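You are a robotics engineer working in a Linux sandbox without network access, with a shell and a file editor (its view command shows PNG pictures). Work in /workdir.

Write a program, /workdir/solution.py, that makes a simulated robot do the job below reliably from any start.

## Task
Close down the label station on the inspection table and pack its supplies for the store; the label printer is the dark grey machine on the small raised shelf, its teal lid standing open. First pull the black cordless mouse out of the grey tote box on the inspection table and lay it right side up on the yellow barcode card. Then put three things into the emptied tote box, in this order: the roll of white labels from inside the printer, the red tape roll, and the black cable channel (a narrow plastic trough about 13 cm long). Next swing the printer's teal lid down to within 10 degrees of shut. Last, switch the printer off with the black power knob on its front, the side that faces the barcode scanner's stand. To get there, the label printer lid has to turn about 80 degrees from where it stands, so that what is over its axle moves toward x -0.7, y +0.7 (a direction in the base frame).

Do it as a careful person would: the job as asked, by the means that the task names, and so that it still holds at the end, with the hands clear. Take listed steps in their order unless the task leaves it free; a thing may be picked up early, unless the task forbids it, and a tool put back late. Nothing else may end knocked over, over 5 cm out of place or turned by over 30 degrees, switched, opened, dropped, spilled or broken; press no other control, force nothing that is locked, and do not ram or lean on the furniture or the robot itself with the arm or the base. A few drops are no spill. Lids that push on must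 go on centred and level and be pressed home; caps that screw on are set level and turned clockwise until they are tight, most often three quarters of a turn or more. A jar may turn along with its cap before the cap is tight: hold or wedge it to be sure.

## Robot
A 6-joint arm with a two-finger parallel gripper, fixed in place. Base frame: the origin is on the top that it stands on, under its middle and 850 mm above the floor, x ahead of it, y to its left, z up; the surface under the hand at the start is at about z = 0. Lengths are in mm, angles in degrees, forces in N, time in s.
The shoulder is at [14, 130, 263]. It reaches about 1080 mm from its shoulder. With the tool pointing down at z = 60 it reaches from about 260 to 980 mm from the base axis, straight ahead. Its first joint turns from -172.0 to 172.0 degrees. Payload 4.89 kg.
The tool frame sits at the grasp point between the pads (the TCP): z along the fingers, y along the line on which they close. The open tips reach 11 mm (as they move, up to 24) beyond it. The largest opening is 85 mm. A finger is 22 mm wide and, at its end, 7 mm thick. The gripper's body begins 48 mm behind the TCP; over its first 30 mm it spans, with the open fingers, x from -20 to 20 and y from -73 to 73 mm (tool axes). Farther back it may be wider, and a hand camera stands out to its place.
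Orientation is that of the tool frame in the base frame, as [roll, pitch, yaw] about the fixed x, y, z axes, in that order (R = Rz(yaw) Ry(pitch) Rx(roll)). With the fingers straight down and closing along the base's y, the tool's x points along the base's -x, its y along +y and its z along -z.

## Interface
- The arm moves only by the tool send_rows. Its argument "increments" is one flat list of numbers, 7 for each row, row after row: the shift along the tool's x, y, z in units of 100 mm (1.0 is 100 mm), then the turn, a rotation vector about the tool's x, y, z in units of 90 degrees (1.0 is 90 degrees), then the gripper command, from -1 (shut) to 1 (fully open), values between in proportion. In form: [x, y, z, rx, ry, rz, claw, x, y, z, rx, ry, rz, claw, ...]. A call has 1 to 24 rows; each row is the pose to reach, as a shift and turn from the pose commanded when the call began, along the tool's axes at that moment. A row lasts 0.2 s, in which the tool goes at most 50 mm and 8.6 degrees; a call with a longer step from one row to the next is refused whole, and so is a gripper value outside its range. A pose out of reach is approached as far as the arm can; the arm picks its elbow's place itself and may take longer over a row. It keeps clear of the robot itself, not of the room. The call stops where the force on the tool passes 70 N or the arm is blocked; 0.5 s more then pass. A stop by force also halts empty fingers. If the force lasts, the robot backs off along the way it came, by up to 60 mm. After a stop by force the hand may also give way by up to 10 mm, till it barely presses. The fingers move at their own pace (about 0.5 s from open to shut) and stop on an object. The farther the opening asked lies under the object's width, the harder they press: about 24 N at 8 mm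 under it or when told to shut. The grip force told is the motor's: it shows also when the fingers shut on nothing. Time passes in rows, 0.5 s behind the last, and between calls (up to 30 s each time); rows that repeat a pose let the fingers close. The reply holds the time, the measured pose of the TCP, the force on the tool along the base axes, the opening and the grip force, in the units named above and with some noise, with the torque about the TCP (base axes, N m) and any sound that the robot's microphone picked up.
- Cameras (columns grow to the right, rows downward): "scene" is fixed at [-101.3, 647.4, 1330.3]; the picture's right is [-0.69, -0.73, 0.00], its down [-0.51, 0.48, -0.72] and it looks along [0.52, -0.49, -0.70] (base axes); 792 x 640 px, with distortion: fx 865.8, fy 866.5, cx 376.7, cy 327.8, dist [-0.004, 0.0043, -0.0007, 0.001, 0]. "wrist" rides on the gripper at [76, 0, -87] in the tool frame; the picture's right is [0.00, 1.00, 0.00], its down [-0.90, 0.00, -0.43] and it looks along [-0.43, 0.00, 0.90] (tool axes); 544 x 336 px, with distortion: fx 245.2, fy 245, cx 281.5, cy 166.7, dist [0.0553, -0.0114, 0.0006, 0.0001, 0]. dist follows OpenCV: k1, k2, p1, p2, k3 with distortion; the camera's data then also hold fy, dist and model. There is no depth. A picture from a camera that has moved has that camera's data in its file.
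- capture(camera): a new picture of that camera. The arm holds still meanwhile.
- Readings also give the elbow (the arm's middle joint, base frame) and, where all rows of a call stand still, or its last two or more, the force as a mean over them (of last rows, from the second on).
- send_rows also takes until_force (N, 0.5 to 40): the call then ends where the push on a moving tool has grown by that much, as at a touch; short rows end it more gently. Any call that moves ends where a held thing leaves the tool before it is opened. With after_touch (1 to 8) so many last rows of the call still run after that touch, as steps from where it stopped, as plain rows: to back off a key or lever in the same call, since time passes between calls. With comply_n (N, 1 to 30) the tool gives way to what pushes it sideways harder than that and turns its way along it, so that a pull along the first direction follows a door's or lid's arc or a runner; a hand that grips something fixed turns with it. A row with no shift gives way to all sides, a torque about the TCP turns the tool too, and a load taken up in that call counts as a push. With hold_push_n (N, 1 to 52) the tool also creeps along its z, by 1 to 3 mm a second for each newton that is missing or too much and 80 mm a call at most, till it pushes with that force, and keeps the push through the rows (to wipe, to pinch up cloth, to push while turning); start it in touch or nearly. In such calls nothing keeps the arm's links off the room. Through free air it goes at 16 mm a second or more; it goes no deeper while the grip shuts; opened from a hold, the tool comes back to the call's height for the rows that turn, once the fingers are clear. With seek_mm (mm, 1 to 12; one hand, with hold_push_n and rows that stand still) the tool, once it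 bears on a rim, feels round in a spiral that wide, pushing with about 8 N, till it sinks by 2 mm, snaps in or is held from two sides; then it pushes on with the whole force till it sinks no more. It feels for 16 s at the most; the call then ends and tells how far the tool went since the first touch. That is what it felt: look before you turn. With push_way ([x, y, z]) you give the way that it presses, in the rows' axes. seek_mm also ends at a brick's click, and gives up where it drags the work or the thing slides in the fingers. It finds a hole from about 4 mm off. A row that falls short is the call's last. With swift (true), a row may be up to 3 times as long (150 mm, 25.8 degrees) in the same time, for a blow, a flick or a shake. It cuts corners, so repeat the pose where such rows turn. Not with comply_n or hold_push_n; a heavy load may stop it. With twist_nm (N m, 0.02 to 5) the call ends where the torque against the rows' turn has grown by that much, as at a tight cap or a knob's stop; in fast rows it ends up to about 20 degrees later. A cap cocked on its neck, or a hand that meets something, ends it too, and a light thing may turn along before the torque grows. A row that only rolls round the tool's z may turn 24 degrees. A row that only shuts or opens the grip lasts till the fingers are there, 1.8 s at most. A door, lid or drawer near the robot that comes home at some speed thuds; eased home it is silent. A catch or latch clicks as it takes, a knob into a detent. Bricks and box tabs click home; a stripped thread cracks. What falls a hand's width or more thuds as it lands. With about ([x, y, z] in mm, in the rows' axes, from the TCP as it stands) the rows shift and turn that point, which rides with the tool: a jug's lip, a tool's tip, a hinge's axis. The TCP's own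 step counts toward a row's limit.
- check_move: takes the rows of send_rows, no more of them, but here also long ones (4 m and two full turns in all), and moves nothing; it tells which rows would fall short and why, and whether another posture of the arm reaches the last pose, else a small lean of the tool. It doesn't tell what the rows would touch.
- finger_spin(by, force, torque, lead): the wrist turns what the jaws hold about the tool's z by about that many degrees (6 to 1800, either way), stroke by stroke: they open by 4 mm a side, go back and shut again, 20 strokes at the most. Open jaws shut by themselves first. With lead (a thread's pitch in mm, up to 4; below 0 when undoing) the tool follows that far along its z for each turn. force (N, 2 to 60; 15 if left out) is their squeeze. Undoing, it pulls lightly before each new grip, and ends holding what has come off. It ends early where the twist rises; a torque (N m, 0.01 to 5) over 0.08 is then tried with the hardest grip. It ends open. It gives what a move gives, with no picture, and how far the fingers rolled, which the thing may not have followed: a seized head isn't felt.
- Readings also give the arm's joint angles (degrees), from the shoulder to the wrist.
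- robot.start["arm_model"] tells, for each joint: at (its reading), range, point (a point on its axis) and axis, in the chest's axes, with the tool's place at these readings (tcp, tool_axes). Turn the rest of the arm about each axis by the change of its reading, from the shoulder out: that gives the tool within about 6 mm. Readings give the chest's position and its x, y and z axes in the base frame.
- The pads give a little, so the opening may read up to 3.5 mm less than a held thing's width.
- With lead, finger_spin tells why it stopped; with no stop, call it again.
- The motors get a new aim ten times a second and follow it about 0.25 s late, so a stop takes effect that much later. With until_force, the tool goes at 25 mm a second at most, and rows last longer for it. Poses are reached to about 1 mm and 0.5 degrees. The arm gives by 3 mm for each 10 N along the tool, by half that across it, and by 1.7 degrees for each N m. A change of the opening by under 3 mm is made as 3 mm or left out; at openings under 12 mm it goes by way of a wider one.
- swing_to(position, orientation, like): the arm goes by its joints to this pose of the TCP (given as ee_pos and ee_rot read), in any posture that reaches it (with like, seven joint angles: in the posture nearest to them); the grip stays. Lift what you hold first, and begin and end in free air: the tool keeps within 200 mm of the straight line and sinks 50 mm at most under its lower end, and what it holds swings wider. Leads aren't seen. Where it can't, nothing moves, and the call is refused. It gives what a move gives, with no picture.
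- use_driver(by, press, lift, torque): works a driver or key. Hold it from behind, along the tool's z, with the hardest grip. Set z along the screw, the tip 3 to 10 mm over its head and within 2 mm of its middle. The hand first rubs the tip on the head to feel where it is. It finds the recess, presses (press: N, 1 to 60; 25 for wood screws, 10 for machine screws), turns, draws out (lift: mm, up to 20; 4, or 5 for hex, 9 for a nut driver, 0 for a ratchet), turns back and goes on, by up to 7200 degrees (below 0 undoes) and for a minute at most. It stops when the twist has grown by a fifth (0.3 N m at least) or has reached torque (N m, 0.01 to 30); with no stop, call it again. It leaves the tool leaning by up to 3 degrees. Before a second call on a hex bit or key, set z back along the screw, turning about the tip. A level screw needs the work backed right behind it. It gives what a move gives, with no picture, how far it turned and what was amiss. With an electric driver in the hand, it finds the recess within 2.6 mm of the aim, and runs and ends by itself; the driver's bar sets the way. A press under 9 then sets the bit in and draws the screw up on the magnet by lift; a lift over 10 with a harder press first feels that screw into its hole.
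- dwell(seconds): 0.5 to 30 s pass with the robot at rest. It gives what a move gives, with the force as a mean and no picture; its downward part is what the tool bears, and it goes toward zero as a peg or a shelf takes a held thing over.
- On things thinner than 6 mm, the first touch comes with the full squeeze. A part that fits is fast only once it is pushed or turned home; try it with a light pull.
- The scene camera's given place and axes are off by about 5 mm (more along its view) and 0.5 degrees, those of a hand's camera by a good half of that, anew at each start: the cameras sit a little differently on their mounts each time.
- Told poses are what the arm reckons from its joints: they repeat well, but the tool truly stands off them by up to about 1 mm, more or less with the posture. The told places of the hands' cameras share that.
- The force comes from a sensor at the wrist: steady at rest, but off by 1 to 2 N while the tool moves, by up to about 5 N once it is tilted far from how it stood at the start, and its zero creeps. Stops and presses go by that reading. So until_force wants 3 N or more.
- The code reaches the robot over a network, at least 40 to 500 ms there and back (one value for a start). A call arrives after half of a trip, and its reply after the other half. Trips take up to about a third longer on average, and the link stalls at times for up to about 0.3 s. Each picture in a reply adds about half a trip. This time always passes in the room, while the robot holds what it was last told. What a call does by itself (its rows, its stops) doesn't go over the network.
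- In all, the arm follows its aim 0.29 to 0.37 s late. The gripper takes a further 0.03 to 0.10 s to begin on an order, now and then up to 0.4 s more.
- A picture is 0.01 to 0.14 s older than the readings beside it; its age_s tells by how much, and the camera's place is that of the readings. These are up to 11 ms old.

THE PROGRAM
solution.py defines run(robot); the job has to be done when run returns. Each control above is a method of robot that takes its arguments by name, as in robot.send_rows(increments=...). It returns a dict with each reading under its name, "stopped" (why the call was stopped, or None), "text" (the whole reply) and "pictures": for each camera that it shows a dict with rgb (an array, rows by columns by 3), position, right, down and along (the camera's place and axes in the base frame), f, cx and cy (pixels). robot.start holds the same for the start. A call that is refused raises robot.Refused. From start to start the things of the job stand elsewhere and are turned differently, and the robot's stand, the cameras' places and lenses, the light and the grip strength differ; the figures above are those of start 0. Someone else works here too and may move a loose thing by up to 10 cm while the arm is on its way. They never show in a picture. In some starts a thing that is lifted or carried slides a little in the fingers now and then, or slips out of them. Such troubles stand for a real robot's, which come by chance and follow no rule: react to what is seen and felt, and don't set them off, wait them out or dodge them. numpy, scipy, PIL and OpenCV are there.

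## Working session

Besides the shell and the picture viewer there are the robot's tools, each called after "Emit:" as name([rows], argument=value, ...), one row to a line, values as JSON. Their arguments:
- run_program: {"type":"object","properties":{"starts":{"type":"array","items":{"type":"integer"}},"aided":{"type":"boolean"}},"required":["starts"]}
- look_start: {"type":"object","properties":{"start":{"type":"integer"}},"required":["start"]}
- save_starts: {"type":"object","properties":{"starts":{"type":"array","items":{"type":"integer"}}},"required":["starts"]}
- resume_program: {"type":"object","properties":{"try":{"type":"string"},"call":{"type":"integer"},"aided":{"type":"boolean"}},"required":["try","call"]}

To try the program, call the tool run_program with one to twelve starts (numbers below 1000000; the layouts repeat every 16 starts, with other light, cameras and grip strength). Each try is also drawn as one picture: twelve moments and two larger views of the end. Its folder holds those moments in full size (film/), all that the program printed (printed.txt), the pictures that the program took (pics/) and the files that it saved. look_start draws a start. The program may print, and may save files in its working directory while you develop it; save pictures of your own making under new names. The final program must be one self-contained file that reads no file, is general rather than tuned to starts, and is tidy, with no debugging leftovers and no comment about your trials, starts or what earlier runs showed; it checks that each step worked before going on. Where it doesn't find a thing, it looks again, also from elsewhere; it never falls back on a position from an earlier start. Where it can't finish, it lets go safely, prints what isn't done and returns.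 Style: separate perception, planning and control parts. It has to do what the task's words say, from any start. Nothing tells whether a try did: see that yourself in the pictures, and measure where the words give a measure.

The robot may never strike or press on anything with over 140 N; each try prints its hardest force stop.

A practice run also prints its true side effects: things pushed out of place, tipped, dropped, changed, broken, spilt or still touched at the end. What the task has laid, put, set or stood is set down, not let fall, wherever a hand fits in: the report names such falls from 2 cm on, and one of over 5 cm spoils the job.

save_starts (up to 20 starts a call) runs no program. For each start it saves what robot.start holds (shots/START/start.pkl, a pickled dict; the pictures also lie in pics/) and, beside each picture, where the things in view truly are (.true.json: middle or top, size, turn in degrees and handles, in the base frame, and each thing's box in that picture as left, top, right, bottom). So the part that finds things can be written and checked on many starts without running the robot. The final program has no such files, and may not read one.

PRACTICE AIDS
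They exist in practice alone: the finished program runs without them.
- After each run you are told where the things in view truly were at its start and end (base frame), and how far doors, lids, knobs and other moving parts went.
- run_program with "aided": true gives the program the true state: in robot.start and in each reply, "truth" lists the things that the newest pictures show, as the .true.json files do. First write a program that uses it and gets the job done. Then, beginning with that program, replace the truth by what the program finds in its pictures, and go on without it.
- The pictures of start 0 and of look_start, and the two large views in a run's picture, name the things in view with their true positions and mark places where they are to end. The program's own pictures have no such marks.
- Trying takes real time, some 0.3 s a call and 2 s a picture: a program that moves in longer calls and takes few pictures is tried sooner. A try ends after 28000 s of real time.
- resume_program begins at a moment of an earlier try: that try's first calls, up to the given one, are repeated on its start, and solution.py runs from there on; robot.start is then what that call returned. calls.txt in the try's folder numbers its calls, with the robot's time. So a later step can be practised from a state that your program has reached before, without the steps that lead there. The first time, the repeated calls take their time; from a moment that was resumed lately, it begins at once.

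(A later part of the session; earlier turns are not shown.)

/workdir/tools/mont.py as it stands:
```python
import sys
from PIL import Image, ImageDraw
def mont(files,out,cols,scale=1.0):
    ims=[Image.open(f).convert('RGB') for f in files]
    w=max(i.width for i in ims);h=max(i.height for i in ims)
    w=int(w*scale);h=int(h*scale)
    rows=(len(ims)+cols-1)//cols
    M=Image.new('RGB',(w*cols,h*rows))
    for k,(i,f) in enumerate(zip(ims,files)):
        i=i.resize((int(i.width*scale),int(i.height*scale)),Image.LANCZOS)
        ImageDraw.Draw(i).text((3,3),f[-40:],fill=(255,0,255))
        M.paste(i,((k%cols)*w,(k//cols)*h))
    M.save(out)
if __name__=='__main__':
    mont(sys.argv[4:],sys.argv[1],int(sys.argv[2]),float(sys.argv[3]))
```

```bash
cd /workdir; cat tools/lib.py tools/pics.py tools/multi.py tools/brief.sh tools/seg.sh tools/dry.py; ls runs/021_start105 | head -30; for s in 100 101 102 103 104 105 106 108 109 110 113 114; do echo $s $(grep -h "DROP\|RESULT" runs/021_start$s/log.txt | cut -c1-90 | tr '\n' ' '); done
```

```text
import sys,glob,json,os;sys.path.insert(0,'/workdir/tools')
import dev,numpy as np,cv2
for f in sorted(glob.glob('/workdir/parts/[a-z]_*.py')): exec(compile(open(f).read(),f,'exec'),globals())
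def Sof(s):
    R,o=dev.station(s);return pose(o,R)
def tool_of(d):
    # tool pose from told wrist camera
    R=Rotation.from_matrix(np.column_stack([d['right'],d['down'],d['along']])).as_matrix()
    a=np.radians(25.5);C=pose((76,0,-87),np.column_stack([EY,[-np.cos(a),0,-np.sin(a)],[-np.sin(a),0,np.cos(a)]]))
    return pose(d['position'],R)@inverse(C)
def wpic(path,gap=85,mount=np.eye(4)):
    d=dev.loadpic(path);b=moved_balls(tool_of(d),np.vstack([body_balls(gap),finger_balls(gap)]));p=Picture(d,Camera.told_pose(d)@mount,b);p.rgb=d['rgb'];p.path=path;return p
def draw(p,items,sc=2,gamma=.6):
    im=cv2.resize((255*(p.rgb/255.)**gamma).astype(np.uint8),None,fx=sc,fy=sc,interpolation=cv2.INTER_CUBIC)
    for edges,colour,T in items:
        m=match_edges(p,edges,colour,T,2)
        for uv,o,s,px in zip(p.project(m.point),m.offset,m.strength,m.pixel):
            cv2.circle(im,tuple((((uv+.5)*sc-.5)*16).astype(int).tolist()),20,(0,255,0) if s>.3 and abs(o)<1.5+1.2*px else (255,0,255),-1,cv2.LINE_AA,4)
    return im
def bundle(model,x0,sx,groups,colour='light',iters=(8,5,3,2,2,2),sm=(2.5,.3),sp=(.5,.05),fixed=None):
    """groups: list of (pictures, true pose); returns x, per group (pose error, mount)"""
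    x=np.array(x0,float);n=len(x);G=len(groups);tot=np.zeros(n+9*G);T=[g[1].copy() for g in groups]
    spread=np.r_[sx,np.tile([sp[0],sp[0],np.radians(sp[1])]+[sm[0]]*3+[np.radians(sm[1])]*3,G)]
    for reach in iters:
        E=model(x);dE=[(model(x+1e-4*np.eye(n)[i]).point-E.point)/1e-4 for i in range(n)];J=[];r=[];W=[];PX=[]
        for g,(ps,_) in enumerate(groups):
            for p in ps:
                pts,ac,act=(v[0] for v in E.seen_from(p.eye,T[g][None]));sh=act&p.shows(pts);m=match_edges(p,E,colour,T[g],reach)
                j=np.zeros((sh.sum(),n+9*G))
                for i in range(n): j[:,i]=np.sum(dE[i][sh]@T[g][:3,:3].T*m.across,axis=1)
                o=n+9*g;j[:,o:o+3]=np.c_[m.across[:,:2],np.cross(m.point-T[g][:3,3],m.across)[:,2]]
                j[:,o+3:o+9]=-np.c_[m.across@p.pose[:3,:3],np.cross(m.point-p.eye,m.across)@p.pose[:3,:3]]
                J.append(j);r.append(m.offset);W.append(m.strength);PX.append(m.pixel)
        J,r,W,PX=map(np.concatenate,(J,r,W,PX));st=np.zeros(len(tot))
        for _ in range(6):
            w=W/PX**2/(1+((r-J@st)/np.maximum(PX,reach/4))**2);H=(J.T*w)@J+np.diag(spread**-2.);st=np.linalg.solve(H,(J.T*w)@r-tot/spread**2)
        tot+=st;x+=st[:n]
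        for g,(ps,_) in enumerate(groups):
            s=st[n+9*g:n+9*g+9];T[g]=shifted(swung(T[g][:3,3],EZ,np.degrees(s[2]))@T[g],(s[0],s[1],0));c=pose(s[3:6],Rotation.from_rotvec(s[6:]).as_matrix())
            for p in ps: p.pose=p.pose@c
    print('median px',np.median(abs(r/PX)).round(2),'x',x.round(1).tolist(),'sd',np.sqrt(np.diag(np.linalg.inv(H))[:n]).round(1).tolist())
    out=tot[n:].reshape(G,9).copy();out[:,[2,6,7,8]]=np.degrees(out[:,[2,6,7,8]]);return x,out,T
np.set_printoptions(suppress=True,linewidth=200,legacy='1.25')
def spic(s,path=None,start=None):
    st=start or dev.load_start(s);d=st['pictures']['scene'];kin=Kinematics(st);q=np.delete(st['joint angles'],2)
    c,r=kin.arm_balls(q);b=moved_balls(kin.forward(q)[0],body_balls(85));p=Picture(d,Camera.told_pose(d),np.vstack([np.c_[c[0],r],b]));p.rgb=d['rgb'];return p
def tpose(s,name):
    S=Sof(s)
    if name=='cable channel' and s%16==0: return S@upright((138,-123,0),-14)
    for c in('scene','wrist'):
        for t in json.load(open(f'/workdir/shots/{s%16}/pics/000_{c}.true.json'))['things']:
            if t['name']==name:
                p=np.array(t.get('centre',t.get('top')),float)
                if name=='tape roll' and np.linalg.norm(place(inverse(S),p)[:2]-(356,-470))<20: continue
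                p[2]=4 if name=='cordless mouse' else 0
                return upright(p,t['yaw']+90*(name=='cordless mouse'))
def err(T,U,period=180):
    e=inverse(U)@T;return f'({e[0,3]:.1f},{e[1,3]:.1f},{wrap(yaw_of(e),period) if period else 0:.1f})'

def picfile(run,n):
    calls=[int(l.split()[0]) for l in open(f'/workdir/runs/{run}/calls.txt') if 'capture' in l and l.split()[0].isdigit()]
    files=[f for f in sorted(glob.glob(f'/workdir/runs/{run}/pics/*.png')) if '/000_' not in f]
    return files[len(files)-len(calls)+calls.index(n)]
def RP(run,n,gap=85,mount=np.eye(4)): return wpic(picfile(run,n),gap,mount)
def mount_of(run):
    import re
    l=[x for x in open(f'/workdir/runs/{run}/log.txt') if 'refit_printer' in x][:4][-1];v=[float(x) for x in re.findall(r'-?\d+\.\d*',l.split('base')[1])]
    return upright((v[0],v[1],0),v[2]),pose(v[3:6],Rotation.from_rotvec(v[6:9],degrees=True).as_matrix())
import sys;sys.path.insert(0,'/workdir/tools')
from lib import picfile
from mont import mont
mont([picfile(sys.argv[1],int(n)) for n in sys.argv[4:]],'/workdir/view/a.png',int(sys.argv[2]),float(sys.argv[3]))
import sys;sys.path.insert(0,'/workdir/tools')
from lib import picfile
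from mont import mont
import re
def first(run,after,k=0):
    return [int(l[1:l.index(']')]) for l in open(f'/workdir/runs/{run}/log.txt') if 'picture wrist' in l and int(l[1:l.index(']')])>=after][k]
L=[a.split(':') for a in sys.argv[3:]]
mont([picfile(r,first(r,int(n))) for r,n in L],'/workdir/view/a.png',int(sys.argv[1]),float(sys.argv[2]))
#!/bin/bash
# usage: brief.sh runprefix : notable lines of each try's log
for d in /workdir/runs/$1*; do echo "== $(basename $d) $(grep -c _send $d/log.txt) sends"; grep -h "leant\|NO ROUTE\|slide_out\|plan_pick None\|Error\|set_down False\|still_there [a-z ]* False\|stopped" $d/log.txt | grep -v "until_force': 5}\|until_force': 4}" | sed "s/stopped in row/SR/; s/the force on the tool changed by as much as was asked; t/F/; s/_send //; s/until_force/uf/" | cut -c1-${2:-170} | head -${3:-8}; done
#!/bin/bash
# usage: seg.sh run from to [width] : condensed log between two calls
awk -v a=$2 -v b=$3 '{n=substr($1,2)+0} n>=a&&n<=b' /workdir/runs/$1/log.txt | grep -v "picture\|clutter\|_send t=[0-9]* n=[0-9]*  ([^)]*) err=[0-2]\.[0-9] F=[^]]*] gap=[0-9.]*   0.0s" | sed "s/stopped in row/SR/; s/the force on the tool changed by as much as was asked; t/F/; s/_send //; s/until_force/uf/; s/F=\[[^]]*\]//; s/np.float64//g; s/ [0-9.]*s$//; s/,t0)/)/g; s/sightings //" | cut -c1-${4:-130}
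import sys,time;sys.path.insert(0,'/workdir/tools')
import lib
from lib import *
G=lib.__dict__
class Fake:
    class Refused(Exception): pass
    def __init__(s,n,move=None):
        s.start=dev.load_start(n);s.kin=Kinematics(s.start);s.r=dict(s.start);s.S=Sof(n);s.n=0;s.t=0
        s.at={MOUSE.name:tpose(n,'cordless mouse'),CARD.name:tpose(n,'route card'),TAPE.name:tpose(n,'tape roll'),CHANNEL.name:tpose(n,'cable channel'),TOTE.name:s.S@pose((-260,-285,0)),ROLL.name:s.S@CRADLE}
        if move: move(s)
        s.T=pose(s.r['ee_pos'],Rotation.from_euler('xyz',s.r['ee_rot'],degrees=True).as_matrix());s.held=None;s.lid=85;s.knob=45;s.out=[];s.least={}
    def send_rows(s,increments,until_force=None):
        T0=s.T;R=np.reshape(increments,(-1,7));s.n+=1;s.t+=.2*len(R)+.8;stop=None;st=s.job.station;Q=[]
        for r in R:
            T=T0@pose(r[:3]*100,Rotation.from_rotvec(r[3:6]*np.pi/2).as_matrix());d,a=separation(s.T,T);assert d<50 and a<8.6,(d,a)
            if s.held and until_force==5 and T[2,3]<s.rest: stop='touch';break
            if until_force==15 and s.step=='lid' and s.r['finger_gap']==0 and place(inverse(s.S),T[:3,3])[2]<416: stop='touch';s.lid=0;break
            s.T=T;q=s.kin.solve(T)[0]
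            if np.isnan(q).any(): s.out.append('UNREACH');continue
            Q.append(q)
        g=(R[-1,6]+1)*42.5;p=place(inverse(s.S),s.T[:3,3])
        if g<1 and not s.held:
            near=[t for t in(MOUSE,ROLL,TAPE,CHANNEL) if np.linalg.norm(s.at[t.name][:3,3]+t.size[2]/2*EZ-s.T[:3,3])<45]
            if near: s.held=near[0]
        if g>1 and s.held: s.at[s.held.name]=None;s.pending=s.held;s.held=None
        if s.held: g=s.held.width
        elif g<1 and np.linalg.norm(p-KNOB)<45: g=8.5;s.knob=-45
        if 19<g<21: s.lid=25
        s.r=dict(s.r,ee_pos=s.T[:3,3],ee_rot=Rotation.from_matrix(s.T[:3,:3]).as_euler('xyz',degrees=True),finger_gap=g,stopped=stop)
        if Q:
            s.r['joint angles']=np.insert(Q[-1],2,0)
            if st.printer is not None:
                c=Planner(s.kin,station_blocks(s.S)+tote_blocks(s.at[TOTE.name])+(lid_blocks(s.S,85) if s.step in('survey','mouse','roll','tape','channel') else []),g).clearance(np.array(Q),True).min();s.least[s.step]=min(s.least.get(s.step,99),round(c))
        return s.r
    def capture(s,camera):
        s.n+=1;d=dict(s.start['pictures'][camera])
        if camera=='wrist': C=s.T@s.job.arm.told_mount;d.update(position=C[:3,3],right=C[:3,0],down=C[:3,1],along=C[:3,2])
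        return dict(s.r,pictures={camera:d})
def dry(n,move=None,verbose=True):
    F=Fake(n,move);job=F.job=Job(F);st=job.station
    G['find_printer']=lambda p:(F.S,1);G['find_lid_angle']=lambda p,S:(F.lid,1);G['find_knob_angle']=lambda p,S:(F.knob,1);G['lamp_is_lit']=lambda p,S:F.knob>0
    G['support']=lambda m:1;G['find_clutter']=lambda *a:NO_CLUTTER
    st.refit_printer=lambda p:st.panel_pictures.append(p) if F.step=='survey' else None
    def sight(p,look,T,*a):
        P,_,act=(v[0] for v in look.edges.seen_from(p.eye,T[None]));return Sighting(T,look,1,(p.shows(P)&act).sum()/act.sum())
    G['sighting']=sight;G['stray_yellow']=lambda *a:0;G['find_roll_in_printer']=lambda p,S:F.at[ROLL.name]
    def sightings(p,th,near=None):
        if F.at[th.name] is None: F.at[th.name]=st.seen[th.name]
        return [sight(p.screened(st.screens(th)),th.look,F.at[th.name])]
    st.sightings=sightings
    H=job.handling;pp=H.plan_pick;lf=H.landings_for;mv=st.move
    def plan(th,*a):
        r=pp(th,*a);F.pick=f'{th.name[:5]} t{r[0].tilt} l{np.degrees(np.arcsin(r[1].tool[2,1])):.0f} c{r[1].cost:.0f}';return r
    H.plan_pick=plan
    def move(poses,*a,**k):
        if k.get('until_force')==5:
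            F.rest=poses[0][2,3]+27;T=shifted(poses[0],28*EZ);tg=F.at[CARD.name if F.held is MOUSE else TOTE.name]
            e=inverse(tg)@T@inverse(st.load[1].tool);c=Planner(F.kin,st.blocks(),release_opening(F.held),load_balls(*st.load) if F.held is not ROLL else np.zeros((0,4))).path_clearance([T],True)
            F.out.append(f"{F.pick if F.held is not ROLL else 'roll'}>({e[0,3]:.0f},{e[1,3]:.0f},{yaw_of(e):.0f})c{c:.0f}")
        return mv(poses,*a,**k)
    st.move=move;t0=time.time()
    try:
        for F.step,f in(('survey',job.survey),('mouse',job.lay_mouse_on_card),('roll',lambda:job.pack(ROLL)),('tape',lambda:job.pack(TAPE)),('channel',lambda:job.pack(CHANNEL)),('lid',job.shut_lid),('knob',job.switch_off),('end',job.withdraw)): f()
    except Failure as e: F.out.append(f'FAIL {F.step} {e}')
    print(n,' | '.join(F.out),list(F.least.values()),F.n,round(F.t),f'{time.time()-t0:.0f}s',flush=True)
if __name__=='__main__':
    for n in sys.argv[1:]: dry(int(n))
calls.txt
film
film.png
log.txt
pics
printed.txt
solution.py
100 [27] DROP mouse at (6.1,-447.4,38.5|69,t10) [44] DROP label roll at (-44.2,-3.4,379.9|-1,t46) [96] DROP red tape roll at (-342.4,-294.6,138.3|-150,t10) [144] DROP cable channel at (-222.5,-272.2,187.4|-63,t11) RESULT mouse ok; roll ok; tape ok; channel ok
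101 [26] DROP mouse at (-159.5,-640.3,84.6|-169,t10) [70] DROP label roll at (-200.0,-90.0,480.0|0,t67) [132] DROP red tape roll at (-342.3,-276.3,154.6|150,t10) [185] DROP cable channel at (294.4,-230.8,192.1|-38,t0) RESULT mouse ok; roll FAILED the label roll was not found; tape ok; channel ok
102 [24] DROP mouse at (-100.6,-494.7,216.8|-106,t32) [62] DROP label roll at (-177.9,-286.8,203.8|0,t0) [98] DROP red tape roll at (-344.0,-278.8,36.5|-30,t20) [123] DROP cable channel at (-277.7,-312.9,107.8|60,t10) RESULT mouse ok; roll ok; tape ok; channel ok
103 [26] DROP mouse at (-35.1,-546.0,166.6|-146,t12) [57] DROP label roll at (-55.2,-2.0,398.0|2,t56) [90] DROP red tape roll at (-138.1,-264.5,169.8|-58,t10) [136] DROP cable channel at (-194.5,-302.6,204.1|69,t12) RESULT mouse ok; roll ok; tape FAILED the red tape roll was not found; channel ok
104 [36] DROP mouse at (-238.7,-298.2,166.2|87,t10) [71] DROP label roll at (-60.1,-1.5,413.7|-0,t61) [109] DROP red tape roll at (-343.5,-275.3,39.5|-30,t10) [142] DROP cable channel at (-8.9,-238.5,261.1|-180,t3) RESULT mouse ok; roll ok; tape ok; channel ok
105 [23] DROP mouse at (-239.1,-325.6,172.3|-82,t15) [72] DROP label roll at (-265.7,-168.8,572.3|2,t64) [122] DROP red tape roll at (-257.3,-298.5,171.3|-150,t10) [169] DROP cable channel at (-251.5,-306.3,88.8|120,t0) RESULT mouse ok; roll FAILED the label roll was not found; tape ok; channel ok
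106 [23] DROP mouse at (-15.7,-486.0,224.1|-126,t35) [60] DROP label roll at (-176.1,-286.6,128.9|0,t0) [99] DROP red tape roll at (-343.0,-277.2,39.5|150,t10) [119] DROP cable channel at (-231.0,-304.4,170.5|63,t10) RESULT mouse ok; roll ok; tape ok; channel ok
108 [24] DROP mouse at (-115.8,-614.7,196.6|-88,t24) [63] DROP label roll at (-175.7,-284.9,186.5|0,t0) [98] DROP red tape roll at (-342.2,-276.3,102.4|-30,t10) [134] DROP cable channel at (-93.7,-284.4,271.8|59,t20) RESULT mouse ok; roll ok; tape ok; channel FAILED the cable channel could not be brought t
109 [29] DROP mouse at (-197.1,-309.5,175.0|-74,t14) [62] DROP label roll at (-49.2,-2.3,386.7|0,t50) [96] DROP red tape roll at (-16.0,-233.4,108.4|-90,t20) [131] DROP cable channel at (104.4,-243.3,503.0|-104,t28) RESULT mouse ok; roll ok; tape ok; channel ok
110 [22] DROP mouse at (-27.6,-288.5,208.4|-97,t20) [60] DROP label roll at (-177.7,-285.8,168.9|-0,t0) [104] DROP red tape roll at (44.7,-214.1,30.5|-90,t20) [140] DROP cable channel at (141.2,-268.1,218.3|111,t11) RESULT mouse ok; roll ok; tape ok; channel FAILED the cable channel was not found
113 [30] DROP mouse at (-157.5,-607.2,22.5|-107,t10) [44] DROP label roll at (-54.0,-1.8,397.0|1,t55) [78] DROP red tape roll at (-343.7,-293.8,160.5|-150,t10) [112] DROP cable channel at (-117.4,-231.1,269.5|-132,t3) RESULT mouse ok; roll ok; tape ok; channel ok
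114 [35] DROP mouse at (-230.7,-311.2,52.6|-84,t20) [92] DROP label roll at (-53.3,-1.2,397.0|0,t55) [127] DROP red tape roll at (-309.2,-273.0,167.3|135,t20) [165] DROP cable channel at (-151.1,-272.2,266.2|90,t6) RESULT mouse ok; roll ok; tape ok; channel ok
```

```bash
cat /tmp/roll.py; echo -----; cat /tmp/roll2.py; ls /tmp/*.py
```

```text
import sys,re;sys.path.insert(0,'/workdir/tools')
from lib import *
D=[]
for d in sorted(glob.glob('/workdir/runs/02[01]_*'))+sorted(glob.glob('/workdir/runs/013_*')):
    run=os.path.basename(d);S,m=mount_of(run)
    for k,l in enumerate(x for x in open(d+'/log.txt') if 'search roll' in x):
        n=int(l[1:l.index(']')]);D.append((run,n,k,S,RP(run,n,82,m),l.split('search roll')[1].split()[0]))
def paper(x): return (Edges.collars(circle(x[0],24),-x[1],x[1],1)+Edges.flanks(circle(x[0],24),-x[1],x[1],1)).moved(shifted(ON_SIDE,x[2]*EZ))
if __name__=='__main__':
    print(len(D))
    first=[d for d in D if d[2]==0]
    x,out,T=bundle(paper,[38,27,38.5],[3,3,.01],[([d[4]],d[3]@CRADLE) for d in first],sm=(.2,.03),sp=(.7,.3),iters=(4,3,2,2))
    print(out[:,:3].mean(0),out[:,:3].std(0))
-----
exec(open('/tmp/roll.py').read().split("if __name__")[0])
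import time
PAPER=Edges.collars(circle(38.4,24),-27.5,27.5,1)+Edges.flanks(circle(38.4,24),-27.5,27.5,1)
def rest(tilt): return pose((0,0,40*np.cos(np.radians(tilt))+30*np.sin(np.radians(tilt))),turn(EX,tilt)@ON_SIDE[:3,:3])
def find(p,S):
    out=[]
    for tilt in (0,22,34,46,58,90):
        look=Look(PAPER.moved(rest(tilt)),'light',(0.22,2),24,0.6,70,{0:180,90:0}.get(tilt,360),0.3)
        for s in search(p,look,S@pose((0,0,284)),(60,102))[:2]:
            if s.share>.6 and place(inverse(S),s.pose[:3,3])[0]<64: out.append((round(s.quality,2),tilt,err(s.pose,S,360)))
    return sorted(out)[::-1]
for run,n,k,S,p,old in D:
    t=time.time();o=find(p,S)
    if k or o[0][1] or o[0][0]<.4 or run.endswith('0'): print(run,k,old,o[:3],round(time.time()-t,1))
/tmp/ch.py
/tmp/d7.py
/tmp/e.py
/tmp/e1.py
/tmp/e2.py
/tmp/e3.py
/tmp/e4.py
/tmp/e5.py
/tmp/e6.py
/tmp/l.py
/tmp/m.py
/tmp/ov.py
/tmp/roll.py
/tmp/roll2.py
/tmp/t.py
/tmp/t1.py
/tmp/t2.py
/tmp/tote.py
/tmp/tote2.py
/tmp/w7.py
/tmp/w8.py
/tmp/w9.py
/tmp/x.py
```

```bash
cd /workdir; grep "sightings" runs/021_start108/log.txt | awk '{n=substr($1,2)+0} n>=134' | cut -c1-150 | head -8; echo; grep "sightings" runs/021_start110/log.txt | awk '{n=substr($1,2)+0} n>=140' | cut -c1-150 | head -5; echo; grep "sightings" runs/021_start103/log.txt | awk '{n=substr($1,2)+0} n>=90' | cut -c1-150 | head -4; python tools/multi.py 3 1 021_start105:97 021_start105:74 021_start108:136 021_start110:142 021_start103:92 020_start58:48 021_start102:64 021_start106:62 021_start108:65
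```

```text
[139] sightings cable channel (-23.5,-153.3,0.0|12,t0)1.00/1.0 (-74.0,-163.6,0.0|12,t0)0.58/0.8 (-0.4,-148.4,0.0|12,t0)0.33/1.0 0.2s
[147] sightings cable channel (-24.0,-262.2,0.0|12,t0)0.94/1.0 (-20.7,-261.6,0.0|12,t0)0.92/1.0 (-67.6,-271.1,0.0|12,t0)0.44/0.8 0.4s
[150] sightings cable channel (-23.0,-262.1,-0.0|12,t0)0.42/1.0 (-23.0,-262.1,0.0|12,t0)0.42/1.0 (-69.4,-271.6,-0.0|12,t0)0.42/0.8 0.1s
[152] sightings cable channel (-71.5,-272.1,-0.0|12,t0)0.44/0.8 (-23.1,-262.2,0.0|12,t0)0.42/1.0 (-23.0,-262.2,-0.0|12,t0)0.42/1.0 0.1s
[154] sightings cable channel (-23.6,-262.1,0.0|12,t0)0.99/1.0 (-20.5,-261.5,0.0|12,t0)0.96/1.0 (-74.7,-272.8,0.0|12,t0)0.40/0.8 0.3s
[156] sightings cable channel (-69.6,-271.6,-0.0|12,t0)0.42/0.8 (-23.2,-262.1,-0.0|12,t0)0.42/1.0 (-23.2,-262.1,0.0|12,t0)0.42/1.0 0.1s
[158] sightings cable channel (-69.3,-271.2,-0.0|12,t0)0.43/0.8 (-22.9,-261.7,-0.0|11,t0)0.42/1.0 (-22.9,-261.8,0.0|12,t0)0.42/1.0 0.1s
[160] sightings cable channel (-24.3,-262.3,0.0|11,t0)0.72/1.0 (-24.3,-262.3,0.0|11,t0)0.72/1.0 (-76.0,-272.8,0.0|12,t0)0.46/0.7 0.3s

[145] sightings cable channel (-116.8,-261.5,0.0|81,t0)0.55/0.5 (178.8,-129.2,0.0|63,t0)0.38/0.7 (175.7,-135.3,0.0|63,t0)0.31/0.7 0.1s
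[146] sightings cable channel (227.1,-474.3,0.0|41,t0)0.50/1.0 (194.7,-501.9,0.0|39,t0)0.41/1.0 (-146.8,-768.8,0.0|41,t0)0.27/0.6 0.5s
[148] sightings cable channel (181.5,-124.2,0.0|63,t0)0.37/1.0 (209.8,-68.0,0.0|63,t0)0.38/0.6 (191.3,-104.8,0.0|63,t0)0.18/0.8 0.2s
[150] sightings cable channel (211.1,-471.3,0.0|36,t0)0.32/0.9 (218.3,-454.7,0.0|45,t0)0.32/0.9 (257.3,-434.4,0.0|40,t0)0.31/0.6 0.2s
[152] sightings cable channel (185.4,-135.4,0.0|62,t0)0.60/0.5 (187.0,-131.8,0.0|63,t0)0.58/0.5 (-117.6,-249.8,0.0|93,t0)0.20/0.5 0.3s

[95] sightings red tape roll (-73.0,-267.3,0.0|15,t0)0.24/0.6 (-105.8,-278.8,0.0|-7,t0)0.20/0.4 (-20.5,-269.5,0.0|56,t0)0.13/0.7 0.1s
[96] sightings red tape roll (147.4,-792.9,0.0|39,t0)0.26/0.3 (158.6,-801.2,0.0|60,t0)0.16/0.1 0.1s
[98] sightings red tape roll  0.1s
[100] sightings red tape roll  0.1s
```

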